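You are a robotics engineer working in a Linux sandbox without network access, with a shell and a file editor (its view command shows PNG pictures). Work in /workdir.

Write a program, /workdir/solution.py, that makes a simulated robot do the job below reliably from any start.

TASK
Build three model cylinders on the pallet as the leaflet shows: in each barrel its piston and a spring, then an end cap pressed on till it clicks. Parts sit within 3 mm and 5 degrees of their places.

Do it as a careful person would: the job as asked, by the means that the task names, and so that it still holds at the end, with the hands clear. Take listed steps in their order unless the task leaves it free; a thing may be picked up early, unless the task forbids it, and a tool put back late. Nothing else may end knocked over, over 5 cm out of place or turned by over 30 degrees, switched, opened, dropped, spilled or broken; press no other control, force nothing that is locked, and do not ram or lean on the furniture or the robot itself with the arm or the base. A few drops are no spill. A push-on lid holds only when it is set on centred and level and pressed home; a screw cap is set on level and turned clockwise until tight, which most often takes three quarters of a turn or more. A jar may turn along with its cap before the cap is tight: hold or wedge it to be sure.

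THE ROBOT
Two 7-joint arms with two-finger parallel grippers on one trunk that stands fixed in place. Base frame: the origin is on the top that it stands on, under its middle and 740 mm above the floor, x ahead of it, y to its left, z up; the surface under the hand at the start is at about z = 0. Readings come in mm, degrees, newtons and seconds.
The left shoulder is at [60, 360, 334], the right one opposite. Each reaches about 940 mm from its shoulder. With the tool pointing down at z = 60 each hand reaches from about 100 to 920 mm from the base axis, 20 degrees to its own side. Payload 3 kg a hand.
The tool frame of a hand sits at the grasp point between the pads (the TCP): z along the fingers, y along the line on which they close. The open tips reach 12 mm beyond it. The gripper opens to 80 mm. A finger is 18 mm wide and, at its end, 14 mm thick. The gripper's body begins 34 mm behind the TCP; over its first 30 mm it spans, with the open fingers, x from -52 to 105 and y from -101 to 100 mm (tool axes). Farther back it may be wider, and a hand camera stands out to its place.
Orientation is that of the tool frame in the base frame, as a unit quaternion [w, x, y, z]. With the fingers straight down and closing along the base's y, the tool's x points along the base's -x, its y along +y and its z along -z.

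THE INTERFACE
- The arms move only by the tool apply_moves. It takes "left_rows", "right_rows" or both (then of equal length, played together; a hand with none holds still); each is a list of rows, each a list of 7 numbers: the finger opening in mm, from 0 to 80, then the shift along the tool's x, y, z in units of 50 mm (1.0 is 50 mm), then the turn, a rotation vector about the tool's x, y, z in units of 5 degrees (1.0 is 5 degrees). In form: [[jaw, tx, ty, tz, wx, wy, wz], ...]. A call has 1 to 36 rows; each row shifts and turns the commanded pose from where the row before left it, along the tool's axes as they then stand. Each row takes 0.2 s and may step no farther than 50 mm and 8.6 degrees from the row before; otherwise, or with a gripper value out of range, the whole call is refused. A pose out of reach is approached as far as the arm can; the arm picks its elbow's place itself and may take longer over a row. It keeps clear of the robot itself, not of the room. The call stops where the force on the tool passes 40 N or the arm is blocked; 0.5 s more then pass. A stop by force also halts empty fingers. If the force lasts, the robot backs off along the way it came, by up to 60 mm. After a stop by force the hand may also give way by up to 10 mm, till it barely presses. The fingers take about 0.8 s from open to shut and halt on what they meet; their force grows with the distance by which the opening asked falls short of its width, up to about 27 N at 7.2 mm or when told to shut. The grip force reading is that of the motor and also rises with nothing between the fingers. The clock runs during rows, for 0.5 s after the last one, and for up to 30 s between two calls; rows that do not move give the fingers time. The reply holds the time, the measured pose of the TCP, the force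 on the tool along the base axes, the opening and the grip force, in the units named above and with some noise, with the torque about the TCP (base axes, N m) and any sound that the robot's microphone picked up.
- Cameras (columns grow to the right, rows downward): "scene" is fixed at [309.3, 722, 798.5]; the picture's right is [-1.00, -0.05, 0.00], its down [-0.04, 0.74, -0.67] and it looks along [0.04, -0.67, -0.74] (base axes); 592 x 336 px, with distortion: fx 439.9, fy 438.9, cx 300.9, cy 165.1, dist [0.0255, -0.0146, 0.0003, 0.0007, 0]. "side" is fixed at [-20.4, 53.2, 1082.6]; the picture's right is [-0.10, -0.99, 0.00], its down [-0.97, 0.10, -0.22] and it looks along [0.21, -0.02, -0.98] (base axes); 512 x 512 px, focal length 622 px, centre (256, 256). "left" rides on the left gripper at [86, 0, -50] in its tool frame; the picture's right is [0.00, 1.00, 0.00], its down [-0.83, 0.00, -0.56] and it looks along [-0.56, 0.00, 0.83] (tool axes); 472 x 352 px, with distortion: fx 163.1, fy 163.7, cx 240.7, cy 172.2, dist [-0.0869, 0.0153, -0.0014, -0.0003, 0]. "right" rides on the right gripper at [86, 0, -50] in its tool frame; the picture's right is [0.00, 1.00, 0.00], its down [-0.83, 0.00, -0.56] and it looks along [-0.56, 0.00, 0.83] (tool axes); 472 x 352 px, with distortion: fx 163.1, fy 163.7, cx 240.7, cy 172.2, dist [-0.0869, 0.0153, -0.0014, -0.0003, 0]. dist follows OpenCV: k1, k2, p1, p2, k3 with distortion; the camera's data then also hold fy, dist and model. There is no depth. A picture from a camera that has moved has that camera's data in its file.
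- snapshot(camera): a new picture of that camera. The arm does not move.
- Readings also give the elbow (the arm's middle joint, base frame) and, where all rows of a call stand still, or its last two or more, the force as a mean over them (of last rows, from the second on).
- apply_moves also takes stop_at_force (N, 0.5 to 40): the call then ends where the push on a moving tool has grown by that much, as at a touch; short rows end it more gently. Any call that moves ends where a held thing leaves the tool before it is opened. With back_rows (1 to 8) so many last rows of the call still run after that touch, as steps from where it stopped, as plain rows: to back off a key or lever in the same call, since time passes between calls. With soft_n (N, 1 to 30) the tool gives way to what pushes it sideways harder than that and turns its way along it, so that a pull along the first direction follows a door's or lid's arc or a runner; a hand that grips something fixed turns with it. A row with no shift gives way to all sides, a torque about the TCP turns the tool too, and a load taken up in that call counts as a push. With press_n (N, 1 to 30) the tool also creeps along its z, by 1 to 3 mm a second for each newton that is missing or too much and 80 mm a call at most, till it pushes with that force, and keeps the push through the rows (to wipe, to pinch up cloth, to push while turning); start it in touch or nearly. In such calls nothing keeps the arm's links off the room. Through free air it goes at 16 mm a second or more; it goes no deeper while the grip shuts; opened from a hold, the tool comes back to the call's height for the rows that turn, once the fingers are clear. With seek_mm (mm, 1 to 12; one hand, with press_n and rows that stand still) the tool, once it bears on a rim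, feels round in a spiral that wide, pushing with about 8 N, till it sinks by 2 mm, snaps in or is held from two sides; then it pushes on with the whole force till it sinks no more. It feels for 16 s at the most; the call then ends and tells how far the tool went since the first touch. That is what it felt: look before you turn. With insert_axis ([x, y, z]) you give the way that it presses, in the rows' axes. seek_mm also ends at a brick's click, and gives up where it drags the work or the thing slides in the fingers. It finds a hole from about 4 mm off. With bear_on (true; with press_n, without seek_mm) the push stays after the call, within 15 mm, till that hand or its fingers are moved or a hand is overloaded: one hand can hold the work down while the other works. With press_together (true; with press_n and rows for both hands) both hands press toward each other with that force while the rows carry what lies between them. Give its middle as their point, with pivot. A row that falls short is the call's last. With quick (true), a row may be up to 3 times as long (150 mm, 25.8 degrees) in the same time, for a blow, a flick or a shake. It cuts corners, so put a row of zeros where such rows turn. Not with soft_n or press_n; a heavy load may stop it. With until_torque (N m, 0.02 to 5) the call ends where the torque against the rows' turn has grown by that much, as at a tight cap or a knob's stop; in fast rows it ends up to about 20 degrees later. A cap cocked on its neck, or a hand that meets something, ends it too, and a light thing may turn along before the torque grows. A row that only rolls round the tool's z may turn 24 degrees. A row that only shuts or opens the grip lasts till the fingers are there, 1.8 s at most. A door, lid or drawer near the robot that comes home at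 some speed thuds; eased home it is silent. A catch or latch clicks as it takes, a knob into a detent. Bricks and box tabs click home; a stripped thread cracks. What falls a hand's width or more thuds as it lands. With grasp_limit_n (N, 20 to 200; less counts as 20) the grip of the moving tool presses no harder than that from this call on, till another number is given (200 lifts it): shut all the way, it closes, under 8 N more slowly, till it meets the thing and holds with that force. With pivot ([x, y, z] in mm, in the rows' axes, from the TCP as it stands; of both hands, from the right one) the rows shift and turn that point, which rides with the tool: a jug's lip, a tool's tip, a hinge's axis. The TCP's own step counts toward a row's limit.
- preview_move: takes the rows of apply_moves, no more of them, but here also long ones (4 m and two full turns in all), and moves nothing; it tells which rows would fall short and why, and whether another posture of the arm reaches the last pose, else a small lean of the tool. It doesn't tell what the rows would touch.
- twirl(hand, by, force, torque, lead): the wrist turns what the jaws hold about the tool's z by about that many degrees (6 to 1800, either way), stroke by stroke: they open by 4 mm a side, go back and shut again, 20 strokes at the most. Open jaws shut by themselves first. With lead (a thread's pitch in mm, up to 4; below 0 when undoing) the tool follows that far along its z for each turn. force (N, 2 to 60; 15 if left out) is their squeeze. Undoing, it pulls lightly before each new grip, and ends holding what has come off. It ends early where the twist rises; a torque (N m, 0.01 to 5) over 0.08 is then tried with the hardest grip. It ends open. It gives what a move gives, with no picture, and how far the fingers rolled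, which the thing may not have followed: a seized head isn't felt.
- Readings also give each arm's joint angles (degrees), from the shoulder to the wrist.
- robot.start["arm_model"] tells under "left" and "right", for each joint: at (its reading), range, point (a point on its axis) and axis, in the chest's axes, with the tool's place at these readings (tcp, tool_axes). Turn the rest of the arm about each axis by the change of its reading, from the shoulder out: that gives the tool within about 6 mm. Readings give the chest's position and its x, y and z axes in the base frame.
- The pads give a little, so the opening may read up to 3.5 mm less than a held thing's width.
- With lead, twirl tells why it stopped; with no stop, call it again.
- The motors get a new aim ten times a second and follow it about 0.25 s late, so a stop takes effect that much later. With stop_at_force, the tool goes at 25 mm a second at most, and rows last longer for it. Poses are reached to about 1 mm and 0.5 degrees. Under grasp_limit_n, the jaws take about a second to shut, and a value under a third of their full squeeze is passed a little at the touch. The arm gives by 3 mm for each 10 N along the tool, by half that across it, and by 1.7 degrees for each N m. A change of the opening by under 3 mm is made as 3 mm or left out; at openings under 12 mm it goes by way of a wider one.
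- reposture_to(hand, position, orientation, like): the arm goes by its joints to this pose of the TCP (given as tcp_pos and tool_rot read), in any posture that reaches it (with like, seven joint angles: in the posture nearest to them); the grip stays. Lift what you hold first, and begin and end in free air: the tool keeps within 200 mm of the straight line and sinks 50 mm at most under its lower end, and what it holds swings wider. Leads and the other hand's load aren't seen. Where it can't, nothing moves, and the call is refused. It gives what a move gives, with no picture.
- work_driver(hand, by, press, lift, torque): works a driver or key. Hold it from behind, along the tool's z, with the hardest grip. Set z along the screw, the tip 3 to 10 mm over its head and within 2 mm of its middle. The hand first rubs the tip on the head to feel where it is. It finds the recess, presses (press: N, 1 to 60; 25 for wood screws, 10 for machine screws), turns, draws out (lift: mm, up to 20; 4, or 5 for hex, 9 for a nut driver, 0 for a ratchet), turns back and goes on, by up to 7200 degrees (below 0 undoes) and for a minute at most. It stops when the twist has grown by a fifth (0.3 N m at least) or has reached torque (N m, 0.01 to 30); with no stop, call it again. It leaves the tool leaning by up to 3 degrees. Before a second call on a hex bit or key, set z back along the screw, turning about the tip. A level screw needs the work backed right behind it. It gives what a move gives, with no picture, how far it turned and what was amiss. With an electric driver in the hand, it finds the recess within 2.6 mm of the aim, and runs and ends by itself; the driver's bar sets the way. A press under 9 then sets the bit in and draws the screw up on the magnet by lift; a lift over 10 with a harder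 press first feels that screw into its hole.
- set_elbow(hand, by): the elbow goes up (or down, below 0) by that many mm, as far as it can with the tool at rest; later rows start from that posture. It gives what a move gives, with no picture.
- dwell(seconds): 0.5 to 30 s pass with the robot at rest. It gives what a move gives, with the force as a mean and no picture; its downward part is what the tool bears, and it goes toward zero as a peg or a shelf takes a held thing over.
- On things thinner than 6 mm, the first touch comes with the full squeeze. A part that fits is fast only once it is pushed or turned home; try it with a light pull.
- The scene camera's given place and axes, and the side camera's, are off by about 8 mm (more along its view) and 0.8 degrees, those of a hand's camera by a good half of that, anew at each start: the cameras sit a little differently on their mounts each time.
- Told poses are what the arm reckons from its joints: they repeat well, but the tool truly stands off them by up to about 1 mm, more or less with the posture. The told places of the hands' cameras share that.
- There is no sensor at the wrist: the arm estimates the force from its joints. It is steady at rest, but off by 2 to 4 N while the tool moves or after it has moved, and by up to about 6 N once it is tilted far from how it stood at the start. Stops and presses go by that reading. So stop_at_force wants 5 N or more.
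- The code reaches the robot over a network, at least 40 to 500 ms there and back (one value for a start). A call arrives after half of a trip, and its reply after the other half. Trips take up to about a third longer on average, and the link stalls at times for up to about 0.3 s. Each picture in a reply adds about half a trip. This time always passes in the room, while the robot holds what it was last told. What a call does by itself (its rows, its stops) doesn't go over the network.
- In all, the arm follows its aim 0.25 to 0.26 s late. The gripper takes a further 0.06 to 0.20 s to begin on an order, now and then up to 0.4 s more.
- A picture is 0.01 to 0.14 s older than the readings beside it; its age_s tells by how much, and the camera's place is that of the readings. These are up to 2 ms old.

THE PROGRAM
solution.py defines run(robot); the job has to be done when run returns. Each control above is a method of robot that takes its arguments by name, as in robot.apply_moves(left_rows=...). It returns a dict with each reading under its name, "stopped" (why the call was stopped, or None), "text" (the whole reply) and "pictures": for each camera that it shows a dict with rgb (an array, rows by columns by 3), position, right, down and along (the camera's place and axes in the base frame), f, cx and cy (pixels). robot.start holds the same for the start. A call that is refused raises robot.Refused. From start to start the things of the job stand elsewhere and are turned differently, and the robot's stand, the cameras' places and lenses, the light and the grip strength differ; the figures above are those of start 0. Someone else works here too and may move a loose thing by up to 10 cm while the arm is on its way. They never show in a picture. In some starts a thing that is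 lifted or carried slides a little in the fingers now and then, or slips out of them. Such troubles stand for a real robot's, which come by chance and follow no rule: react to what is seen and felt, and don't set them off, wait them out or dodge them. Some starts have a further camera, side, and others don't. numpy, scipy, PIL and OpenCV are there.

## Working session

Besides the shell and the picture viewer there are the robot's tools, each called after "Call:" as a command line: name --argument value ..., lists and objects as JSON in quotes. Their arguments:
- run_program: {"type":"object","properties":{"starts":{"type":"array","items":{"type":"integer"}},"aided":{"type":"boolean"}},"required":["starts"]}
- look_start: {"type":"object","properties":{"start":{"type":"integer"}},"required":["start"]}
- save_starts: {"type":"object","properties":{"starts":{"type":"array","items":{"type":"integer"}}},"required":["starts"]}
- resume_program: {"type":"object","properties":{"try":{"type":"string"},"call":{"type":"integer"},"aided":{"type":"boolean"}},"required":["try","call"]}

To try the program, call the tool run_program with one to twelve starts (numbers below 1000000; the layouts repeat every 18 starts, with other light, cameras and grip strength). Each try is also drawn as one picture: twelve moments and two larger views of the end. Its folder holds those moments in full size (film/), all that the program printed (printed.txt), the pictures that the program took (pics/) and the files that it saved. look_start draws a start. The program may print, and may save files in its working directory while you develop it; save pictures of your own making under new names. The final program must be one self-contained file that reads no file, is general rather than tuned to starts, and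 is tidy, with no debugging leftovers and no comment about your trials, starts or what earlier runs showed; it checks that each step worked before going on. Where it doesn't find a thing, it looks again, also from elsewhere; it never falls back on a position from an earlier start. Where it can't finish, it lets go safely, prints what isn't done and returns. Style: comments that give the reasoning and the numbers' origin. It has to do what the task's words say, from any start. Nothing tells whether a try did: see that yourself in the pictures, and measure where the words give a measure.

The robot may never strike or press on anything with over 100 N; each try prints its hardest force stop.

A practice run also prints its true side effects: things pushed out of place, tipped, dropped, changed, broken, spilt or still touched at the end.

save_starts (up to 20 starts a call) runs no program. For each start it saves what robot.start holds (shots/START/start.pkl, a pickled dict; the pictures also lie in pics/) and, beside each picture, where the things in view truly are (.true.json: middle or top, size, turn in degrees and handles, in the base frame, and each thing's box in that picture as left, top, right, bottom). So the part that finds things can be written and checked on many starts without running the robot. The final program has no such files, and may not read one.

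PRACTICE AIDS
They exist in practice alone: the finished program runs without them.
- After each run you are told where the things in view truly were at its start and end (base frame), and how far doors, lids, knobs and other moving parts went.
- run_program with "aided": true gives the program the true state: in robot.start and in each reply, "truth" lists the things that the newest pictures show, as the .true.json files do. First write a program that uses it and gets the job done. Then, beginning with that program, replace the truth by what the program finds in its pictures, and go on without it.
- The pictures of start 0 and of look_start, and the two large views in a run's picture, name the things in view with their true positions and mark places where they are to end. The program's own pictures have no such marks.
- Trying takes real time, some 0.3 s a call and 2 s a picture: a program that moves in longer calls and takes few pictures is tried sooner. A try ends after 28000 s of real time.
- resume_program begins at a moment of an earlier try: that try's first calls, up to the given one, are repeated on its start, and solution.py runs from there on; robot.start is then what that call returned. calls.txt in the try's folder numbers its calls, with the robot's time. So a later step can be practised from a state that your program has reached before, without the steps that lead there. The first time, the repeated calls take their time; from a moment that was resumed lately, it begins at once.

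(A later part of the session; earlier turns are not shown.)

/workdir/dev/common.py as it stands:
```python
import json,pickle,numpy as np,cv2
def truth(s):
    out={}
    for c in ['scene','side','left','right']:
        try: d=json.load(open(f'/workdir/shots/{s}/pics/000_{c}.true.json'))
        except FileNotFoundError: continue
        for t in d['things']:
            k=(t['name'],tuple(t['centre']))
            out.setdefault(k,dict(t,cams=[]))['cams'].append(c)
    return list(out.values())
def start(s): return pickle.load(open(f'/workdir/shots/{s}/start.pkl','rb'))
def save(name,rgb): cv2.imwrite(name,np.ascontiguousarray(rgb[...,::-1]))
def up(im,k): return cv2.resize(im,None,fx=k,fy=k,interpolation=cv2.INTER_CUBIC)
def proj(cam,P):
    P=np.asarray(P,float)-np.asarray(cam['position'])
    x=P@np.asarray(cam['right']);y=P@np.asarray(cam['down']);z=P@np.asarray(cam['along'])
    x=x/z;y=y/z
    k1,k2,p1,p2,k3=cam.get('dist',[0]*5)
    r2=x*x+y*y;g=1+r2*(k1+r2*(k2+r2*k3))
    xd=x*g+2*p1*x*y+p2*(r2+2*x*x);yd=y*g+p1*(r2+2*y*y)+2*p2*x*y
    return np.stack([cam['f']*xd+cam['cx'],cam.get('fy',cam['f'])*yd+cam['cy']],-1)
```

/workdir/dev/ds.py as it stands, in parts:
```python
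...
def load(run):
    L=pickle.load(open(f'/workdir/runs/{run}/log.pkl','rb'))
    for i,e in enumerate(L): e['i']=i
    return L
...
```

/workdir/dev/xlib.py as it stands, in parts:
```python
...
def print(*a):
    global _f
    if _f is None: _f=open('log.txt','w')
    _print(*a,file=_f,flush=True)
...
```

```bash
cd /workdir && cat src/20_vision.py
```

```text
# --------------------------------------------------------------------------
# Pictures
# --------------------------------------------------------------------------
#
# Things are found by their edges, since glare and the hand's own shadow
# change colours a lot. An outline is an array (n, 2, 3) of short strokes,
# each from a point on an edge to another a little way along it.

def blurred(image, sigma):
    return cv2.GaussianBlur(image, (0, 0), sigma)


def sample(image, pixels):
    """The image's values at an array (..., 2) of places between its pixels."""
    places = pixels.reshape(-1, 2).astype(np.float32)
    count = len(places)
    # OpenCV wants a map of under 32767 rows and columns.
    places = np.resize(places, (count // 256 + 1, 256, 2))
    values = cv2.remap(image, places, None, cv2.INTER_LINEAR)
    values = values.reshape(-1, *image.shape[2:])[:count]
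    return values.reshape(pixels.shape[:-1] + image.shape[2:])


class View:
    """A picture from a hand's camera.

    The camera sits a few mm and up to a degree off its told place. The arm's
    `lens_fix` holds that error: a shift and a turn in the camera's axes.
    """

    def __init__(self, picture, arm):
        self.arm, self.tool_pos, self.tool_rot = arm, arm.pos, arm.rot
        self.told_pos = np.array(picture["position"], float)
        self.told_rot = np.array([picture[axis] for axis in ("right", "down", "along")]).T
        self.focal = np.array([picture["f"], picture.get("fy", picture["f"])])
        self.centre = np.array([picture["cx"], picture["cy"]])
        self.dist = np.array(picture.get("dist", np.zeros(5)), float)
        self.rgb = picture["rgb"].astype(np.float32)
        self.usable = np.zeros(self.rgb.shape[:2], np.uint8)
        self.usable[3:-3, 3:-3] = 1
        for low, high in hand_boxes(arm.read("grip_width"))[SEEN_BOXES]:
            corners = np.array(list(product(*zip(low, high))))
            self.mask(corners @ self.tool_rot.T + self.tool_pos)

    def camera(self, fix=None):
        fix = self.arm.lens_fix if fix is None else fix
        return self.told_pos + self.told_rot @ fix[:3], self.told_rot @ turn_by(fix[3:])

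    @property
    def eye(self):
        return self.camera()[0]

    def project(self, points, fix=None):
        """The pixels of points (..., 3); those behind the camera land outside."""
        eye, rot = self.camera(fix)
        x, y, depth = np.moveaxis((points - eye) @ rot, -1, 0)
        # Beyond the picture's corners the lens formula folds back on itself.
        depth = np.maximum(depth, np.hypot(x, y) / 2.6 + 1e-6)
        x, y = x / depth, y / depth
        k1, k2, p1, p2, k3 = self.dist
        r2 = x * x + y * y
        gain = 1 + r2 * (k1 + r2 * (k2 + r2 * k3)) + 2 * (p1 * y + p2 * x)
        return np.stack([x * gain + p2 * r2, y * gain + p1 * r2], -1) * self.focal + self.centre

    def on_plane(self, pixels, height):
        """Where the rays of pixels (n, 2) meet a level plane."""
        eye, rot = self.camera()
        ideal = (pixels - self.centre) / self.focal
        ideal = cv2.undistortPoints(ideal[:, None], np.eye(3), self.dist)[:, 0]
        rays = np.c_[ideal, np.ones(len(ideal))] @ rot.T
        return eye + rays * (height - eye[2]) / np.minimum(rays[:, 2:], -1e-3)

    def mask(self, corners):
        """Leave out the part of the picture that a convex thing hides."""
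        # The lens bends straight edges, so points along them are needed too.
        points = np.linspace(corners[:, None], corners, 12).reshape(-1, 3)
        hull = cv2.convexHull(self.project(points).round().astype(np.int32))
        cv2.fillConvexPoly(self.usable, hull, 0)

    def without(self, points):
        """A twin of this view in which a convex thing is masked."""
        twin = copy(self)
        twin.usable = self.usable.copy()
        twin.mask(points)
        return twin

    def shows(self, pixels):
        return sample(self.usable, pixels) > 0

    @cached_property
    def grain(self):
        """Per pixel, how clear an edge is there and twice its direction, as a vector.

        Dividing by the contrast nearby makes faint and strong edges count
        alike, and keeps sharp what the lens has blurred.
        """
        tone = blurred(np.log(self.rgb + 30), 0.6)
        dx, dy = (cv2.Sobel(tone, -1, *order, scale=1 / 8) for order in ((1, 0), (0, 1)))
        xx, yy, xy = ((a * b).sum(2) for a, b in ((dx, dx), (dy, dy), (dx, dy)))
        noise = 12 * np.median(xx + yy) + 0.02 ** 2
        return np.dstack([xx - yy, 2 * xy]) / (blurred(xx + yy, 2) + noise)[..., None]

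    def agreement(self, strokes, shifts, blur):
        """For each shift of the outline: its summed edge score, and the strokes in sight."""
        along = unit(np.diff(self.project(strokes), axis=1)[:, 0] + 1e-9)
        wanted = -np.c_[along[:, 0] ** 2 - along[:, 1] ** 2, 2 * along[:, 0] * along[:, 1]]
        pixels = self.project(strokes[:, 0] + shifts[:, None])
        if blur not in self.soft:
            self.soft[blur] = blurred(self.grain, blur)
        shown = self.shows(pixels)
        return ((sample(self.soft[blur], pixels) * wanted).sum(2) * shown).sum(1), shown.sum(1)

    @cached_property
    def soft(self):
        return {}

    @cached_property
    def smooth(self):
        return blurred(self.rgb, 0.6)

    def edges(self, strokes, reach):
        """For strokes in pixels: the normal, the way along it to an edge, and a weight."""
        start, along = strokes[:, 0], unit(strokes[:, 1] - strokes[:, 0] + 1e-9)
        normal = along[:, ::-1] * [1, -1]
        steps = np.arange(-reach - 1, reach + 1.01, 0.5)
        across = start[:, None] + steps[:, None] * normal[:, None]
        profile = sum(sample(self.smooth, across + aside * along[:, None])
                      for aside in (-1, 0, 1)) / 3
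        slope = np.linalg.norm(profile[:, 2:] - profile[:, :-2], axis=2)
        before, here, after, steps = slope[:, :-2], slope[:, 1:-1], slope[:, 2:], steps[2:-2]
        # A near edge wins over one that is twice as strong but far.
        merit = ((here >= before) & (here > after)) * np.sqrt(here) * np.exp(-(steps / reach) ** 2)
        best = np.arange(len(start)), merit.argmax(1)
        bend = np.minimum(before - 2 * here + after, -1e-6)
        way = (steps + 0.25 * (before - after) / bend)[best]
        # Sensor noise gives slopes of up to about 3 grey levels a pixel.
        weight = np.clip((here[best] - 3) / 10, 0, 1) * (merit[best] > 0)
        weight *= self.shows(start) & self.shows(start + way[:, None] * normal)
        return normal, np.where(weight > 0, way, 0), weight


def best_shift(views, outline_for, shifts, blur):
    """(score, shift) for the shift that lays an outline best on the pictures' edges."""
    total, count = np.sum([view.agreement(outline_for(view), shifts, blur) for view in views], 0)
    # A few strokes alone, at a picture's border, can agree by chance.
    scores = total / (count + 15)
    return scores.max(), shifts[scores.argmax()]


def refine(views, pixels_for, spread, reaches):
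    """The parameters that put outlines on edges, and the share of strokes that fit.

    `pixels_for(view, parameters)` gives the strokes in pixels. The parameters
    start at zero, and `spread` tells how far each is expected to be off.
    """
    spread = np.asarray(spread, float)
    scaled = np.zeros(len(spread))
    for reach in reaches:
        rates, ways, weights, shown = [], [], [], 0
        for view in views:
            strokes = pixels_for(view, scaled * spread)
            normal, way, weight = view.edges(strokes, reach)
            nudged = [pixels_for(view, (scaled + nudge) * spread)[:, 0] - strokes[:, 0]
                      for nudge in 0.01 * np.eye(len(spread))]
            rates.append((nudged * normal).sum(2).T / 0.01)
            ways.append(way)
            weights.append(weight)
            shown += view.shows(strokes[:, 0]).sum()
        rates, ways, weights = (np.concatenate(each) for each in (rates, ways, weights))
        step = np.zeros(len(spread))
        for _ in range(5):
            # Neighbouring strokes err together, so each counts as good to 1 px only.
            trust = weights / (1 + ((ways - rates @ step) / (reach / 4)) ** 2)
            step = np.linalg.solve((rates.T * trust) @ rates + np.eye(len(spread)),
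                                   rates.T @ (trust * ways) - scaled)
        scaled += step
    fitting = (np.abs(ways - rates @ step) < 0.8) & (weights > 0.2)
    return scaled * spread, fitting.sum() / max(shown, 1)


def line_strokes(start, end, spacing):
    start, end = np.array(start, float), np.array(end, float)
    points = lattice(start, end - start, spacing=spacing)
    return np.stack([points, points + 0.5 * unit(end - start)], 1)


def ring_strokes(part, radius, height, count):
    points, out = part.ring(radius, height, count)
    return np.stack([points, points + 0.5 * np.cross(part.axis, out)], 1)


def square(half, step):
    """Level shifts of up to `half` in x and y."""
    steps = np.arange(-half, half + step / 2, step)
    return np.array(list(product(steps, steps, [0.0])))


# --------------------------------------------------------------------------
# Finding the pallet and the leaflet
# --------------------------------------------------------------------------

def pallet_outline():
    """The edges of the pallet's top in its own frame: sides, strip and pockets."""
    x, y = PALLET_HALF
    lines = [((side * x, -62), (side * x, 62)) for side in (-1, 1)]
    lines += [((-38, side * y), (38, side * y)) for side in (-1, 1)]
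    lines += [((edge, -21), (edge, 21)) for edge in STRIP_X]
    strokes = [line_strokes((*a, PALLET_TOP), (*b, PALLET_TOP), 4) for a, b in lines]
    for x, y in POCKETS:
        pocket = Part("cap", np.array([x, y, PALLET_TOP]))
        strokes.append(ring_strokes(pocket, POCKET_RADIUS, 0, 32))
    return np.vstack(strokes)


def strips(view):
    """A pallet Frame for each way to read an orange bar in the picture as its strip."""
    red, green, blue = np.moveaxis(view.smooth + 1, 2, 0)
    table = np.median((view.smooth + 1)[view.usable > 0], axis=0)
    orange = ((green / red < 0.78 * table[1] / table[0]) & (green / red > 0.3)
              & (blue / green < 0.9 * table[2] / table[1]) & (red > 50) & (view.usable > 0))
    count, labels = cv2.connectedComponents(orange.astype(np.uint8))
    for label in range(1, count):
        pixels = np.argwhere(labels == label)[:, ::-1]
        if len(pixels) > 25:
            points = view.on_plane(pixels, PALLET_TOP)[:, :2].astype(np.float32)
            middle, sides, angle = cv2.minAreaRect(points)
            if 38 < max(sides) < 60 and min(sides) < 16:
                for yaw in angle + 90 * (sides[0] > sides[1]) + np.array([0, 180]):
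                    origin = flat(middle) - turn_by(UP * yaw) @ [np.mean(STRIP_X), 0, 0]
                    yield Frame(origin, wrapped(yaw))


def align(views, outline, frame, half, step, turns, blur):
    """(score, Frame) for the best place of an outline near the given one."""
    tried = []
    for yaw in frame.yaw + np.array(turns):
        strokes = Frame(frame.origin, yaw).place(outline)
        score, shift = best_shift(views, lambda _: strokes, square(half, step), blur)
        tried.append((score, Frame(frame.origin + shift, yaw)))
    return max(tried, key=first)


def find_pallet(views):
    """The pallet's Frame to a few mm, or None. The leaflet shows strips too,
    but no pallet's edges stand round them."""
    outline = pallet_outline()[::2]
    tried = [align([view], outline, frame, 6, 2, range(-6, 7, 3), 1.0)
             for view in views for frame in strips(view)]
    tried.sort(key=first, reverse=True)
    good = [frame for score, frame in tried if score > 0.5 * tried[0][0]]
    if not good or tried[0][0] < 0.3:
        return None
    alike = [frame for frame in good if np.linalg.norm(frame.origin - good[0].origin) < 30]
    return Frame(np.mean([frame.origin for frame in alike], 0), good[0].yaw)


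def fit_camera(views, pallet):
    """(lens_fix, pallet Frame, share of edges that fit) from views of the pallet.

    The pallet stays put while the hand turns and tilts round it, so what
    moves from picture to picture is the camera's error.
    """
    outline = pallet_outline()

    def moved(by):
        return Frame(pallet.origin + [*by[6:8], 0], pallet.yaw + by[8])

    # Each picture is first matched alone, since at the start they disagree
    # by more than the distance between neighbouring edges.
    matches = [align([view], outline[::2], pallet, 21, 3, (-3, 0, 3), 2.0)[1] for view in views]
    start = least_squares(
        lambda by: np.concatenate([by[:6] / [5, 5, 5, 0.5, 0.5, 0.5] * 3] + [
            (view.project(moved(by).place(outline[::8, 0]), by[:6])
             - view.project(match.place(outline[::8, 0]))).ravel()
            for view, match in zip(views, matches)]),
        np.zeros(9), loss="soft_l1", f_scale=2).x

    def pixels_for(view, by):
        return view.project(moved(start + by).place(outline), (start + by)[:6])

    by, share = refine(views, pixels_for, [8, 8, 8, 1, 1, 1, 10, 10, 3], (7, 5, 3.5, 2.5, 2, 2))
    return (start + by)[:6], moved(start + by), share


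def find_leaflet(views):
    """The leaflet's Frame: first the line of its front edge, then its place along it."""
    front = line_strokes((0, -LEAFLET_HALF, 0), (0, LEAFLET_HALF, 0), 14)
    slopes = [line_strokes((0, y, 0), LEAFLET_RIDGE * 0.6 + (0, y, 0), 10)
              for y in (-LEAFLET_HALF, LEAFLET_HALF)]
    # The printed face begins 3 mm behind the board's foremost corner.
    outline = np.vstack([front, *slopes]) + [3, 0, 0]
    across = line_strokes((0, -450, 0), (0, 450, 0), 14)
    # The table's own rear edge lies farther off than 660 mm.
    forward = np.arange(300, 660, 3)[:, None] * [1.0, 0, 0]
    lines = [(*best_shift(views, lambda _: across @ turn_by(UP * yaw).T, forward, 1.5), yaw)
             for yaw in np.arange(-45, 45.1, 1.5)]
    _, origin, yaw = max(lines, key=first)
    sideways = np.arange(-450, 450, 3)[:, None] * turn_by(UP * yaw)[:, 1]
    _, shift = best_shift(views, lambda _: Frame(origin, yaw).place(outline), sideways, 1.5)
    score, frame = align(views, outline, Frame(origin + shift, yaw), 8, 2, (-2, -1, 0, 1, 2), 1.0)
    return frame if score > 0.35 else None


# --------------------------------------------------------------------------
# Finding parts
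# --------------------------------------------------------------------------

# Typical colours under any of the lights, as logarithms of the ratio of the
# part's red, green and blue to those of the table beside it.
TINTS = {
    "red barrel": (-0.25, -1.15, -1.05), "black barrel": (-1.4, -1.3, -1.15),
    "silver barrel": (0.0, 0.05, 0.2), "brass piston": (-0.3, -0.4, -1.1),
    "nylon piston": (0.0, 0.05, 0.15), "spring": (-0.6, -0.55, -0.45),
    "cap": (-1.35, -0.5, 0.25),
}

# Edge scores: a part's own outline gets 0.65 to 1.3 from afar and 0.4 or more
# from close by, a wrong outline up to 0.5, the bare table under 0.2.
FOUND = 0.52
STILL_THERE = 0.3
# In a pocket, the rims of the layer below score well too. These values lie
# between the scores with and without the part.
SEATED = {BARREL: 0.5, PISTON: 0.53, SPRING: 0.64, CAP: 0.85}


def part_outline(part, eye, spacing):
    """The rims and flanks that can be seen from `eye`."""
    stack = part.shape.stack
    strokes = [ring_strokes(part, radius, height, int(2 * np.pi * radius / spacing) + 4)
               for radius, height in part.shape.rims]
    aside = np.cross(part.axis, eye - part.foot)
    distance = np.linalg.norm(aside)
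    for (radius, bottom, top), side in product(stack, (-1, 1)):
        if distance > 2 * radius + 20 and top - bottom > 3:
            # A flank is where the line of sight grazes the cylinder.
            near = radius / distance
            flank = part.foot + near * (np.cross(aside, part.axis) * near
                                        + side * np.sqrt(1 - near ** 2) * aside)
            slant = np.linalg.norm(eye - part.foot) / distance
            strokes.append(line_strokes(flank + part.axis * (bottom + 1),
                                        flank + part.axis * (top - 1), spacing * slant))
    strokes = np.vstack(strokes)
    # A stroke is hidden if its ray to the eye runs 0.6 mm deep through the part.
    rays = strokes[:, :1] + unit(eye - strokes[:, :1]) * np.arange(2.5, 50, 1.5)[:, None]
    height = (rays - part.foot) @ part.axis
    off_axis = np.linalg.norm(np.cross(rays - part.foot, part.axis), axis=-1)
    inside = [(off_axis < radius - 0.6) & (bottom + 0.6 < height) & (height < top - 0.6)
              for radius, bottom, top in stack]
    return strokes[~np.any(inside, axis=(0, 2))]


def tint(views, part):
    """The colour where the part would be, in the terms of TINTS; None if unseen."""
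    core = np.vstack([part.ring((radius + part.shape.bore) / 2, height, 8)[0]
                      for radius, bottom, top in part.shape.stack
                      for height in (top - 1, (bottom + top) / 2)])
    beside = Part(part.kind, flat(part.middle) + UP * part.lowest).ring(36, 0, 24)[0]
    tints = []
    for view in views:
        pixels = [view.project(points) for points in (core, beside)]
        colours = [sample(view.rgb, each)[view.shows(each)] for each in pixels]
        if min(map(len, colours)) >= 8:
            inner, outer = (np.median(np.log(each + 10), axis=0) for each in colours)
            tints.append(inner - outer)
    return np.median(tints, axis=0) if tints else None


def fit_part(views, part, spread, axes=np.eye(3)):
    """The part, shifted along and turned about `axes` to lie on the edges."""
    outlines = {view: part_outline(part, view.eye, 1.5) for view in views}

    def motion(by):
        rot = turn_by(axes @ by[3:])
        return rot, part.middle + axes @ by[:3] - rot @ part.middle

    def pixels_for(view, by):
        rot, shift = motion(by)
        return view.project(outlines[view] @ rot.T + shift)

    return part.moved(*motion(refine(views, pixels_for, spread, (3, 2, 2))[0]))


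def resting_spread(part):
    """How far a part at rest may be off: sideways, and in the way that it points."""
    return [3, 3, 0.1, 0, 0, 10 * part.lying]


def fallen_axes(shape):
    """The ways that a part can rest other than on its foot."""
    # A piston's rod slopes down from the disc's edge to its own end.
    slope = (12.3 - 5) / 36 if shape is PISTON else 0
    axes = [unit(turn_by(UP * yaw) @ [1, 0, -slope]) for yaw in range(0, 360, 15)]
    return axes + [-UP] * (shape in (BARREL, CAP))


def identify(views, spot, kinds, axes_for):
    """(merit, Part) for the likeliest of the kinds at rest within 15 mm of the spot."""
    views = [view for view in views if view.shows(view.project(spot + 10 * UP))]
    best = (0.0, None)
    for shape in dict.fromkeys(SHAPE_OF[kind] for kind in kinds if views):
        alike = [kind for kind in kinds if SHAPE_OF[kind] is shape]
        tried = []
        for axis in axes_for(shape):
            part = Part(alike[0], spot, axis).resting_at(spot)
            score, shift = best_shift(views, lambda view: part_outline(part, view.eye, 4),
                                      square(15, 2), 0.8)
            tried.append((score, part.foot + shift, axis))
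        score, foot, axis = max(tried, key=first)
        colour = tint(views, Part(alike[0], foot, axis)) if score > best[0] else None
        for kind in alike * (colour is not None):
            # Shadow and glare change the brightness more than the hue.
            miss = colour - TINTS[kind]
            merit = score - 0.8 * np.sum((miss - 0.7 * miss.mean()) ** 2)
            if merit > best[0]:
                best = (merit, Part(kind, foot, axis))
    return best


def busy_spots(views, room):
    """Places on the free table where nearly every picture shows edges.

    A thing covers its own place from all sides, and others from some only.
    """
    places = np.stack(np.meshgrid(np.arange(-60, 680, 3.0), np.arange(-660, 660, 3.0), 8.0), -1)
    places = places[:, :, 0]
    seen = []
    for view in views:
        pixels = view.project(places)
        busy = sample(blurred(np.linalg.norm(view.grain, axis=2), 2.5), pixels)
        seen.append(np.where(view.shows(pixels), busy, np.inf))
    count = np.isfinite(seen).sum(0)
    fused = np.take_along_axis(np.sort(seen, axis=0), count[None] // 4, 0)[0]
    fused = blurred(np.where(count > 0, fused, 0).astype(np.float32), 1.5)
    peaks = places[(fused == ndimage.maximum_filter(fused, 9)) & (fused > 0.25)]
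    return [flat(spot) for spot in peaks if room.is_table(spot)]


def pallet_spots(pallet):
    """Places where a dropped part may rest: the pallet's top, plate and pockets."""
    top = lattice((-42, -66, PALLET_TOP), (84, 0, 0), (0, 132, 0), spacing=30)
    ledges = lattice((-40, -88, PLATE_TOP), (80, 0, 0), (0, 176, 0), spacing=30)
    pockets = [(*pocket, SEAT[BARREL]) for pocket in POCKETS]
    return pallet.place(np.vstack([top, ledges[np.abs(ledges[:, 1]) > 80], pockets]))


def find_parts(views, room):
    """The loose parts. What doesn't stand on the table is sought only if missing."""
    for view in views:
        view.mask(room.leaflet.place(LEAFLET_CORNERS))
        for part in room.built():
            view.mask(part.hull()[::3])
    on_table = [view.without(room.pallet.place(PALLET_CORNERS)) for view in views]
    spots = busy_spots(on_table, room)
    found = []
    for seen, places, axes_for in (
            (on_table, spots, lambda shape: [UP]),
            (on_table, spots, fallen_axes),
            (views, pallet_spots(room.pallet), lambda shape: [UP, *fallen_axes(shape)])):
        # At first all kinds are tried, lest a part be taken for one that's missing.
        kinds = list(room.missing(found) if found else SHAPE_OF)
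        readings = [identify(seen, spot, kinds, axes_for) for spot in places
                    if all(np.linalg.norm(flat(spot - part.middle)) > 22 for part in found)]
        for merit, part in sorted(readings, key=first, reverse=True):
            if (merit > FOUND and part.kind in room.missing(found)
                    and (part.lowest > 5 or room.is_table(part.middle))
                    and all(np.linalg.norm(part.middle - other.middle) > 18
                            for other in found + room.built())):
                found.append(fit_part(seen, part, resting_spread(part)))
    return found


def sight_part(views, part):
    """The part as close pictures show it, or None if it isn't in the last one.

    If it has moved, the earlier pictures are out of date.
    """
    score, shift = best_shift(views[-1:], lambda view: part_outline(part, view.eye, 1.5),
                              square(10, 1), 1.0)
    if score < STILL_THERE:
        return None
    if np.linalg.norm(shift) > 2.5:
        views = views[-1:]
    return fit_part(views, part.moved(np.eye(3), shift), resting_spread(part))


def sight_held(view, held):
    """The held part in the tool frame, as the picture shows it.

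    One picture can't tell a shift toward the camera's side from one along
    the fingers, so a slide is taken to be downward, as weight would make it.
    The pads centre the part; what it seems off between them is the camera's
    error, which is kept, because it is in the sighting of the target too.
    """
    part = held.moved(view.tool_rot, view.tool_pos)
    drops = np.arange(-8, 12.1, 0.5)[:, None] * -UP
    _, shift = best_shift([view], lambda _: part_outline(part, view.eye, 1.5), drops, 1.0)
    axes = np.array([np.cross(view.tool_rot[:, 1], UP), view.tool_rot[:, 1], UP]).T
    slid = part.moved(np.eye(3), shift)
    # The fit itself scatters by up to 4 degrees and 1.5 mm; less isn't believed.
    seen = fit_part([view], slid, [0.05, 1, 2, 0, 3, 0], axes)
    if seen.axis @ part.axis > np.cos(np.radians(4)):
        moved = fit_part([view], slid, [0.05, 1, 2, 0, 0, 0], axes).foot - part.foot
        seen = part.moved(np.eye(3), moved if abs(moved[2]) > 1.5 else flat(moved))
    return seen.moved(view.tool_rot.T, -view.tool_rot.T @ view.tool_pos)


def sight_pocket(view, pallet, site):
    """The middle of an empty pocket, from its rim and the pallet's edges near it."""
    outline = pallet_outline()
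    near = np.linalg.norm(outline[:, 0, :2] - site.offset, axis=1) < 50
    strokes = pallet.place(outline[near])
    shift, _ = refine([view], lambda view, by: view.project(strokes + flat(by)), [1, 1], (3, 2, 2))
    return pallet.place([*site.offset, 0]) + flat(shift)


def shows_seated(view, part):
    """Whether the part's uppermost rims are seen where it belongs, from above."""
    rims = [ring_strokes(part, radius, height, 24) for radius, height in part.shape.rims
            if height > part.height - 2]
    score, _ = best_shift([view], lambda _: np.vstack(rims), square(2, 0.5), 0.8)
    return score > SEATED[part.shape]
```

```bash
cd /workdir && cat dev/build.py dev/E dev/L dev/ds.py dev/plan_test.py; ls dev runs | head -120; cat src/93_exp.py
```

```text
import sys,glob
parts=sorted(f for f in glob.glob('/workdir/src/*.py') if not f.split('/')[-1].startswith('9'))
src=''.join(open(f).read() for f in parts)
open('/workdir/dev/sol.py','w').write(src)
for extra in sys.argv[1:]:
    if extra!='-': src+='\n'+open(f'/workdir/src/{extra}.py').read()
if sys.argv[1:]: open('/workdir/solution.py','w').write(src.rstrip()+'\n')
#!/bin/bash
# E run-glob [pattern] [width]
for r in /workdir/runs/$1; do echo "== $(basename $r)"; grep -E "${2:-EVENT}" $r/log.txt | sed 's/STEP //; s/np.float64//g; s/array//g; s/  */ /g; s/\[ /[/g' | cut -c1-${3:-170}; done
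#!/bin/bash
# L rundir from to [width]
awk -F'[][]' -v a=$2 -v b=$3 '$2>=a && $2<=b' /workdir/runs/$1/log.txt | grep -v " look " | sed 's/stopped in row/STOP/; s/ (left hand)//; s/ (right hand)//; s/the force on the tool changed by as much as was asked.*/touch/; s/ hand would fall short//; s/   apply//; s/, / /g' | cut -c1-${4:-150}
import sys,pickle,numpy as np,cv2
sys.path.insert(0,'/workdir/dev')
from common import *
from mont import mont
def load(run):
    L=pickle.load(open(f'/workdir/runs/{run}/log.pkl','rb'))
    for i,e in enumerate(L): e['i']=i
    return L
def rgb(e):
    r=e['pic']['rgb']
    return r if r.ndim==3 else cv2.imdecode(r,1)[...,::-1].copy()
def pic(e): return dict(e['pic'],rgb=rgb(e))
if __name__=='__main__':
    L=load(sys.argv[1]);sel=sys.argv[2]
    if sel[0].isdigit():
        idx=[]
        for s in sel.split(','):
            a=s.split('-');idx+=list(range(int(a[0]),int(a[-1])+1))
        S=[L[i] for i in idx]
    else: S=[e for e in L if sel in e['tag']]
    k=float(sys.argv[4]) if len(sys.argv)>4 else 1
    save('/workdir/view/a.png',mont([up(rgb(e),k) for e in S[:16]],int(sys.argv[3]) if len(sys.argv)>3 else 4,[f"{e['i']} {e['tag']} {e['arm'][0]}" for e in S]))
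class FakeArm:
    def __init__(s,name): s.name=name;s.lens_fix=np.zeros(6);s.side=1 if name=='left' else -1
    def read(s,w): return s.width
def views(L,S,arms=None,sel=lambda e:True):
    arms=arms or {n:FakeArm(n) for n in('left','right')};out=[]
    for e in L:
        if not sel(e): continue
        a=arms[e['arm']];a.pos=e['pos'];a.rot=e['rot'];a.width=e['width']
        v=S.View(pic(e),a);v.e=e;v.truth=e['truth'];out.append(v)
    return out,arms
RUNS=[f'012_start{i}' for i in(1,2,3,4,5,6,7,8,9,10,11,13)]
np.set_printoptions(suppress=True,precision=2,linewidth=200)
def thing(L,name): return [t for e in L for t in e['truth'] if name in t['name']][0]
def draw(v,strokes,k=3,box=None,col=(255,0,255),im=None):
    if im is None: im=up(np.clip(v.rgb,0,255).astype(np.uint8),k)
    for p in v.project(strokes[:,0]):
        c=tuple(((p+.5)*k-.5).round().astype(int).tolist());cv2.circle(im,c,1 if k>2 else 0,col if v.shows(p[None])[0] else (0,255,255),-1)
    return im
NAMES = {'red cylinder barrel': 'red barrel', 'black cylinder barrel': 'black barrel', 'silver cylinder barrel': 'silver barrel', 'brass rod piston': 'brass piston', 'nylon rod piston': 'nylon piston', 'return spring': 'spring', 'cylinder end cap': 'cap'}
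def true_parts(S,truth):
    out=[]
    for t in truth:
        if t['name'] in NAMES:
            p=S.Part(NAMES[t['name']],np.zeros(3));p.foot=np.array(t['centre'],float);p.foot[2]=t['foot_top_z'][0];p.t=t
            if not any(np.linalg.norm(p.foot-q.foot)<3 and p.kind==q.kind for q in out): out.append(p)
    return out
def prepared(S,r,sel=lambda e:True):
    FIX=pickle.load(open('/workdir/dev/fix.pkl','rb'))
    L=load(r);arms={n:FakeArm(n) for n in('left','right')}
    for n,a in arms.items(): a.lens_fix=FIX[r][n][0];a.pallet=S.Frame(*FIX[r][n][1])
    return L,arms
import sys,time;sys.path.insert(0,'/workdir/dev')
from ds import *
from sol import *
import sol as S
PAL={0:(290,30),1:(240,80),2:(290,30),6:(240,-20),7:(290,30),10:(290,30),13:(290,-20),16:(290,-20),9:(290,130),11:(290,130),14:(290,130)}
def setup(s):
    class R: start=start(s)
    j=Job(R);T=truth(s)
    pal=Frame(np.array([*PAL.get(s,(290,30)),0.]),0.)
    l=[t for t in T if t['name']=='leaflet'][0];yaw=l.get('yaw',l.get('turn'))+90
    j.room.furnish(pal,Frame(flat(l['centre'])-turn_by(UP*yaw)@[97,0,0],yaw));j.room.loose=true_parts(S,T)
    for a in j.arms: a.pallet=pal
    return j
if __name__=='__main__':
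  for s in map(int,sys.argv[1:]):
    j=setup(s);t=time.time();out=[]
    if s==0:
        for a in j.arms:
            for nm,P,h in(('ov',OVERVIEW,360),('sw',SWEEP,290),('sw',SWEEP,240),('sw2',SECOND_SWEEP,290),('sw2',SECOND_SWEEP,240)):
                print(a.name,nm,h,[(round(j.room.strain(a,p),1),round(clearance(p,80,j.room.obstacles()))) for p in sweep_poses(a,P,h)])
    for layer in range(4):
        for site in j.room.sites:
            for k,gs in enumerate(j.planner.grasp_groups(site)):
                if gs: break
            if not gs: out.append('NONE '+site.wanted)
            else:
                g=gs[0];j.room.loose.remove(g.part)
                out.append(f"{''.join(b.name[0] for b in j.planner.builders(site))}:{g.arm.name[0]}{g.pose.yaw:.0f}"+(f'/{g.pose.pitch}' if g.pose.pitch else '')+(f'RELAY{g.part.foot[:2]}' if k>4 else ''))
            site.parts.append(site.seated(j.room.pallet))
    print(s,' '.join(out),round(time.time()-t,1))
dev:
E
L
build.py
common.py
ds.py
fix.pkl
mont.py
plan_test.py
post.py
prof.py
reach.py
reach2.py
sol.py
t_busy.py
t_close.py
t_crop.py
t_find.py
t_held.py
t_leaf.py
t_over.py
t_pal.py
t_rims.py
t_score.py
t_top.py
t_top2.py
t_top3.py
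v0.py
xlib.py

runs:
002_start1
003_start0
004_start0
005_start0
005_start1
005_start13
005_start16
005_start2
005_start7
006_start0
007_start0
008_start0
009_start0
010_start0
011_start2
011_start4
012_start1
012_start10
012_start11
012_start13
012_start2
012_start3
012_start4
012_start5
012_start6
012_start7
012_start8
012_start9
013_start2
014_start2
015_start2
016_start2
017_start18
017_start19
017_start24
018_start18
def run(robot):
    job = Job(robot); a = job.arms[1]; np.set_printoptions(suppress=True, precision=0)
    def show(tag):
        f = a.posture(a.pose)
        print(tag, a.pos, np.array(a.read('joint angles')), 'elbow', np.array(a.read('elbow')), 'nominal', f[1][3], 't', a.reply['time'], a.reply['stopped'])
    a.follow([a.pose.at_height(370), job.pilot.ready_pose(a)]); show('ready')
    a.follow([Pose(np.array([440, -400, 150.]), 0, 0)]); show('low')
    for by in (-60, -150, 40, 300):
        try: a.reply = robot.set_elbow(hand='right', by=by); show(by)
        except robot.Refused as e: print(e)
    print(a.reply['text'][:300])
    a.reply = robot.set_elbow(hand='right', by=-200); show(-200)
    a.follow([job.pilot.ready_pose(a)]); show('ready')
    a.reply = robot.set_elbow(hand='right', by=200); show(200)
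    a.reply = robot.set_elbow(hand='right', by=-150); show(-150)
    a.reposture(job.pilot.ready_pose(a)); show('repost')
    a.reposture(job.pilot.ready_pose(a)); show('repost')
    # does the command stay at an unreachable pose?
    a.slide([np.array([700., 0, 100])], 48); show('far')
    a.slide([np.array([-50., 0, 0])], 48); show('back 50')
```

```bash
cd /workdir && cat runs/018_start18/printed.txt | cut -c1-260; for r in 18 19 24; do echo == $r; grep -oE "apply [lr] [0-9]+ \[[^]]*\].*q \[[^]]*\]" runs/017_start$r/log.txt | awk '{match($0,/q \[.*\]/); q=substr($0,RSTART+3,RLENGTH-4); split(q,a,", "); if (a[3]>25||a[3]<-25) n++; t++} END{print n, t}'; done; dev/E '017_start19' 'EVENT|STEP' 140 | head -90
```

```text
ready [ 439. -361.  370.] [  8. -32.  -7. 144.  -4.  68.   3.] elbow [ -36. -384.  645.] nominal [ -36. -360.  646.] t 2.2 None
low [ 440. -401.  150.] [  6.  -8. -13. 159.  -4.  28.  -3.] elbow [ 100. -374.  658.] nominal [ 101. -365.  658.] t 4.0 None
-60 [ 440. -401.  150.] [ 69. -34. -83. 155. -54.  44.  32.] elbow [  74. -549.  600.] nominal [ 102. -365.  658.] t 6.4 None
-150 [ 440. -401.  150.] [ 73. -68. -87. 152. -76.  72.  44.] elbow [  55. -662.  458.] nominal [ 102. -365.  658.] t 7.9 None
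40 [ 440. -401.  150.] [ 73. -62. -87. 153. -73.  67.  43.] elbow [  57. -647.  489.] nominal [ 102. -365.  658.] t 9.0 None
300 [ 440. -401.  150.] [ 35. -10. -44. 159. -15.  29.   4.] elbow [  97. -404.  656.] nominal [ 102. -365.  658.] t 11.3 None
time: 11.3
left_tcp_pos: [554.6, 336.2, 284.9]
left_tool_rot: [-0.001, -0.001, 1.0, -0.001]
left_force: [0.0, -0.6, -0.5]
left_moment: [0.2, 0.09, 0.17]
left_grip_width: 80.0
left_gripper_force: 0.1
left_joint angles: [0.9, -5.6, 1.8, 132.5, 0.3, 53.2, 2.6]
left_elbow: [110.9, 357.0, 657.0]
right_tc
-200 [ 440. -401.  150.] [ 73. -68. -87. 152. -77.  73.  44.] elbow [  55. -663.  455.] nominal [ 102. -365.  658.] t 13.8 None
ready [ 440. -360.  370.] [ 76. -67. -54. 139. -48.  93.  44.] elbow [  58. -639.  503.] nominal [ -35. -360.  647.] t 15.6 None
200 [ 439. -360.  370.] [ 23. -34. -20. 144. -12.  69.  10.] elbow [ -31. -429.  640.] nominal [ -35. -360.  647.] t 17.6 None
-150 [ 440. -360.  370.] [ 78. -69. -55. 139. -50.  95.  45.] elbow [  67. -647.  490.] nominal [ -34. -360.  647.] t 19.6 None
repost [ 440. -360.  370.] [  0. -32.  -0. 144.  -0.  68.   0.] elbow [ -35. -360.  647.] nominal [ -35. -360.  647.] t 22.6 None
repost [ 439. -360.  370.] [  0. -32.  -0. 144.  -0.  68.   0.] elbow [ -35. -360.  647.] nominal [ -35. -360.  647.] t 23.4 None
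far [ 748. -360.  417.] [ 0. 25. -0. 71.  0. 84.  0.] elbow [ 269. -360.  585.] nominal [ 269. -360.  585.] t 25.6 stopped in row 8 (right hand): the force on the tool passed its limit at 51 N (the readings are from after the stop); the commanded pose is now t
back 50 [ 698. -360.  417.] [ 0. 15. -0. 87.  0. 79.  0.] elbow [ 220. -360.  619.] nominal [ 220. -360.  619.] t 26.6 None
== 18
159 340
== 19
153 322
== 24
67 283
== 017_start19
[27] leaflet (([466.4, 42.9, 0. ]), -3.0)
[48] camera 7 [4.8 -0.6 -1.7 0. 0.3 -0.6] [240. 79.4 0. ] share 0.96
[73] camera 7 [1.5 4.3 5.4 0.3 -0.2 -0. ] [240. 80.3 0. ] share 0.95
[73] leaflet (([462.5, 47.9, 0. ]), -2.0)
[125] found 12 views 20 35 worst [(1.5, 'black barrel')] missing {} strays []
[126] pick red barrel [267.1 321.3 16.1] right 50 0
[151] seated red barrel 1.17 err [0.3 -0.6 0. ] tilt 0
[156] pick black barrel [89. -180.1 15.9] left -60 0
[180] seated black barrel 1.06 err [0.2 0.1 0. ] tilt 0
[181] pick silver barrel [147.7 -111. 15.9] left -90 0
[208] seated silver barrel 0.84 err [0.2 1.4 0. ] tilt 0
[213] pick brass piston [341.6 -116.8 22.1] right 30 0
[236] seated brass piston 0.57 err [-0.5 -1.5 0. ] tilt 0
[241] pick nylon piston [162.2 -48.9 22. ] left -170 0
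[268] seated nylon piston 0.96 err [-0.5 0.4 0. ] tilt 0
[273] pick brass piston [139.3 211.9 22. ] right 90 0
[297] seated brass piston 0.66 err [0.4 -1. 0. ] tilt 0
[298] pick spring [373.2 342.4 8.5] right 50 0
[321] seated spring 0.67 err [0.6 -1.2 -0.5] tilt 0
[336] pick spring [276.5 504.4 8.5] left 20 15
[361] seated spring 0.77 err [1.5 0.1 -0.5] tilt 0
[382] pick spring [171.7 -268.2 8.5] left -130 -15
[409] seated spring 0.66 err [-1.7 1.7 -0.5] tilt 0
[414] pick cap [376.2 152.4 6.2] right 50 0
[439] seated cap 1.07 err [0. -0.9 -1.5] tilt 0
[448] clicked
[449] pick cap [295.8 437.4 6.1] right 50 -15
[473] seated cap 1.16 err [1. -1.2 -1.5] tilt 0
[481] clicked
[484] EVENT hindered ['attempt:1773', 'advance:1765', 'fetch:1549', 'use:1256', 'park:1250', 'follow:918']
[490] EVENT hindered ['attempt:1773', 'advance:1765', 'fetch:1549', 'use:1256', 'park:1250', 'follow:918']
[496] EVENT hindered ['attempt:1773', 'advance:1765', 'fetch:1549', 'use:1256', 'park:1250', 'follow:918']
[502] EVENT hindered ['attempt:1773', 'advance:1765', 'fetch:1549', 'use:1256', 'park:1250', 'follow:918']
[508] EVENT hindered ['attempt:1773', 'advance:1765', 'fetch:1549', 'use:1256', 'park:1250', 'follow:918']
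[514] EVENT hindered ['attempt:1773', 'advance:1765', 'fetch:1549', 'use:1256', 'park:1250', 'follow:918']
[520] EVENT hindered ['attempt:1773', 'advance:1765', 'fetch:1549', 'use:1256', 'park:1250', 'follow:918']
[526] EVENT hindered ['attempt:1773', 'advance:1765', 'fetch:1549', 'use:1256', 'park:1250', 'follow:918']
[532] EVENT hindered ['attempt:1773', 'advance:1765', 'fetch:1549', 'use:1256', 'park:1250', 'follow:918']
[538] EVENT hindered ['attempt:1773', 'advance:1765', 'fetch:1549', 'use:1256', 'park:1250', 'follow:918']
[544] EVENT hindered ['attempt:1773', 'advance:1765', 'fetch:1549', 'use:1256', 'park:1250', 'follow:918']
[550] EVENT hindered ['attempt:1773', 'advance:1765', 'fetch:1549', 'use:1256', 'park:1250', 'follow:918']
[556] EVENT hindered ['attempt:1773', 'advance:1765', 'fetch:1549', 'use:1256', 'park:1250', 'follow:918']
[562] EVENT hindered ['attempt:1773', 'advance:1765', 'fetch:1549', 'use:1256', 'park:1250', 'follow:918']
[568] EVENT hindered ['attempt:1773', 'advance:1765', 'fetch:1549', 'use:1256', 'park:1250', 'follow:918']
[574] EVENT hindered ['attempt:1773', 'advance:1765', 'fetch:1549', 'use:1256', 'park:1250', 'follow:918']
[580] EVENT hindered ['attempt:1773', 'advance:1765', 'fetch:1549', 'use:1256', 'park:1250', 'follow:918']
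[586] EVENT hindered ['attempt:1773', 'advance:1765', 'fetch:1549', 'use:1256', 'park:1250', 'follow:918']
[592] EVENT hindered ['attempt:1773', 'advance:1765', 'fetch:1549', 'use:1256', 'park:1250', 'follow:918']
[598] EVENT hindered ['attempt:1773', 'advance:1765', 'fetch:1549', 'use:1256', 'park:1250', 'follow:918']
[604] EVENT hindered ['attempt:1773', 'advance:1765', 'fetch:1549', 'use:1256', 'park:1250', 'follow:918']
[610] EVENT hindered ['attempt:1773', 'advance:1765', 'fetch:1549', 'use:1256', 'park:1250', 'follow:918']
[616] EVENT hindered ['attempt:1773', 'advance:1765', 'fetch:1549', 'use:1256', 'park:1250', 'follow:918']
[622] EVENT hindered ['attempt:1773', 'advance:1765', 'fetch:1549', 'use:1256', 'park:1250', 'follow:918']
[628] EVENT hindered ['attempt:1773', 'park:1250', 'follow:918']
[631] real 1198.37 cpu 160.01
```

```bash
cd /workdir && cat > dev/q.py <<'EOF'
import sys,re
run=sys.argv[1];a=int(sys.argv[2]);b=int(sys.argv[3])
last={}
for l in open(f'/workdir/runs/{run}/log.txt'):
    m=re.match(r'\[(\d+)\]\s+(\w+) ([lr]) (\d+) \[([^]]*)\].*q \[([^]]*)\]',l)
    if m and a<=int(m[1])<=b:
        q=[int(x) for x in m[6].split(',')];p=[round(float(x)) for x in m[5].split(',')]
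        if abs(q[2]-last.get(m[3],0))>8: print(m[1],m[2],m[3],m[4],p,q)
        last[m[3]]=q[2]
EOF
python3 dev/q.py 017_start19 0 490; python3 - <<'EOF'
import pickle
s=pickle.load(open('/workdir/shots/0/start.pkl','rb'))
print(s['arm_model']['left']['range'], s['arm_model']['right']['range'])
EOF
```

```text
4 apply r 14 [440, -360, 370] [9, -31, -8, 143, -4, 67, 4]
10 apply l 12 [398, 172, 289] [14, -16, 13, 140, 7, 70, 7]
13 apply l 12 [396, -14, 289] [22, 2, 23, 119, 5, 71, 24]
16 apply l 16 [442, 360, 371] [1, -31, -1, 143, 0, 67, 0]
23 apply r 12 [398, -171, 289] [23, -16, 4, 140, 4, 70, 10]
26 apply r 12 [395, 14, 289] [31, 2, 14, 119, 6, 71, 23]
29 apply r 12 [257, 96, 154] [42, 9, 24, 137, -6, 33, 23]
50 apply r 20 [440, -361, 370] [12, -32, -11, 143, -6, 68, 5]
54 apply l 16 [261, 61, 152] [30, -12, 28, 163, 11, 28, 7]
72 apply l 12 [275, 48, 114] [34, 0, 21, 159, 1, 21, 14]
75 apply l 16 [453, 421, 219] [1, -8, -9, 143, -3, 59, -5]
81 apply l 12 [290, 583, 220] [-22, -24, -24, 157, -5, 59, 24]
84 apply l 16 [322, 195, 219] [24, -23, 8, 158, 3, 60, -1]
90 apply l 12 [453, 7, 219] [26, 11, 13, 119, 5, 62, 27]
99 apply l 16 [438, 361, 370] [6, -32, -5, 144, -3, 67, 2]
109 apply r 12 [290, -584, 219] [-16, -25, -31, 157, -8, 59, 26]
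112 apply r 16 [320, -196, 219] [31, -23, 0, 158, 0, 60, 1]
118 apply r 12 [454, -8, 220] [33, 11, 6, 119, 6, 62, 26]
128 apply r 17 [322, 388, 76] [65, 67, 9, 49, -9, 63, 23]
153 apply r 22 [437, -361, 370] [17, -33, -15, 144, -8, 68, 7]
154 apply r 8 [289, -409, 720] [9, -57, -4, 113, -13, 95, 13]
158 apply l 26 [89, -182, 101] [54, 24, 30, 128, -22, 32, 42]
191 apply l 3 [148, -110, 98] [40, 18, 36, 140, -23, 26, 6]
210 apply l 18 [440, 361, 368] [-5, -31, 4, 144, 2, 67, -2]
212 apply r 9 [440, -360, 369] [16, -32, -14, 143, -8, 68, 7]
215 apply r 17 [416, -75, 75] [38, 15, 0, 145, -1, 19, 9]
226 apply r 14 [273, 193, 150] [56, 22, 12, 117, -7, 40, 28]
238 apply r 22 [441, -362, 366] [15, -32, -14, 143, -7, 67, 6]
239 apply r 9 [289, -411, 721] [8, -57, -4, 113, -12, 95, 12]
243 apply l 28 [163, -48, 113] [49, 5, 25, 152, -6, 23, -89]
251 apply l 3 [163, -47, 112] [46, 5, 28, 152, -5, 23, -90]
270 apply l 19 [441, 361, 369] [6, -31, -6, 143, -3, 67, 2]
272 apply r 9 [439, -359, 369] [16, -32, -13, 143, -8, 68, 7]
275 apply r 25 [138, 209, 114] [64, 24, 17, 121, -12, 35, 0]
286 apply r 12 [329, 87, 149] [50, 12, 8, 133, -3, 34, 16]
323 apply r 22 [438, -361, 369] [21, -34, -19, 144, -11, 68, 9]
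324 apply r 9 [290, -411, 720] [13, -57, -5, 113, -15, 96, 15]
338 apply l 13 [342, 528, 75] [-8, 5, -21, 158, 0, 31, -9]
349 apply l 22 [259, -22, 151] [41, 5, 19, 140, 2, 48, 13]
384 apply l 17 [183, -254, 88] [45, 36, 31, 116, -13, 23, -48]
395 apply l 25 [355, 26, 151] [40, 1, 8, 147, 0, 31, 48]
411 apply l 16 [437, 359, 372] [18, -33, -16, 144, -9, 68, 9]
412 apply l 8 [289, 411, 719] [11, -58, -5, 113, -14, 95, 14]
413 apply r 8 [441, -361, 371] [21, -33, -18, 143, -10, 68, 9]
416 apply r 24 [431, 219, 110] [54, 39, 3, 94, -2, 46, 8]
456 apply r 6 [295, 437, 17] [55, 86, 51, 41, -68, 57, 43]
462 apply r 19 [150, 88, 152] [-9, 56, 86, 139, -68, 63, -11]
470 apply r 3 [223, 16, 152] [-37, 65, 87, 151, -71, 53, -27]
481 apply r 4 [212, 27, 156] [-28, 40, 91, 148, -57, 49, 78]
483 apply r 20 [440, -359, 371] [-102, 68, 125, 138, -49, 94, 44]
484 apply r 8 [316, -401, 656] [-113, 68, 163, 118, -41, 112, 46]
487 apply r 12 [439, -361, 369] [-101, 70, 125, 138, -51, 96, 46]
490 apply r 8 [316, -402, 657] [-108, 70, 163, 118, -44, 115, 49]
[[-164.0, 164.0], [-99.0, 99.0], [-164.0, 164.0], [6.0, 174.0], [-164.0, 164.0], [-33.0, 179.0], [-209.0, 119.0]] [[-164.0, 164.0], [-99.0, 99.0], [-164.0, 164.0], [6.0, 174.0], [-164.0, 164.0], [-33.0, 179.0], [-209.0, 119.0]]
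```

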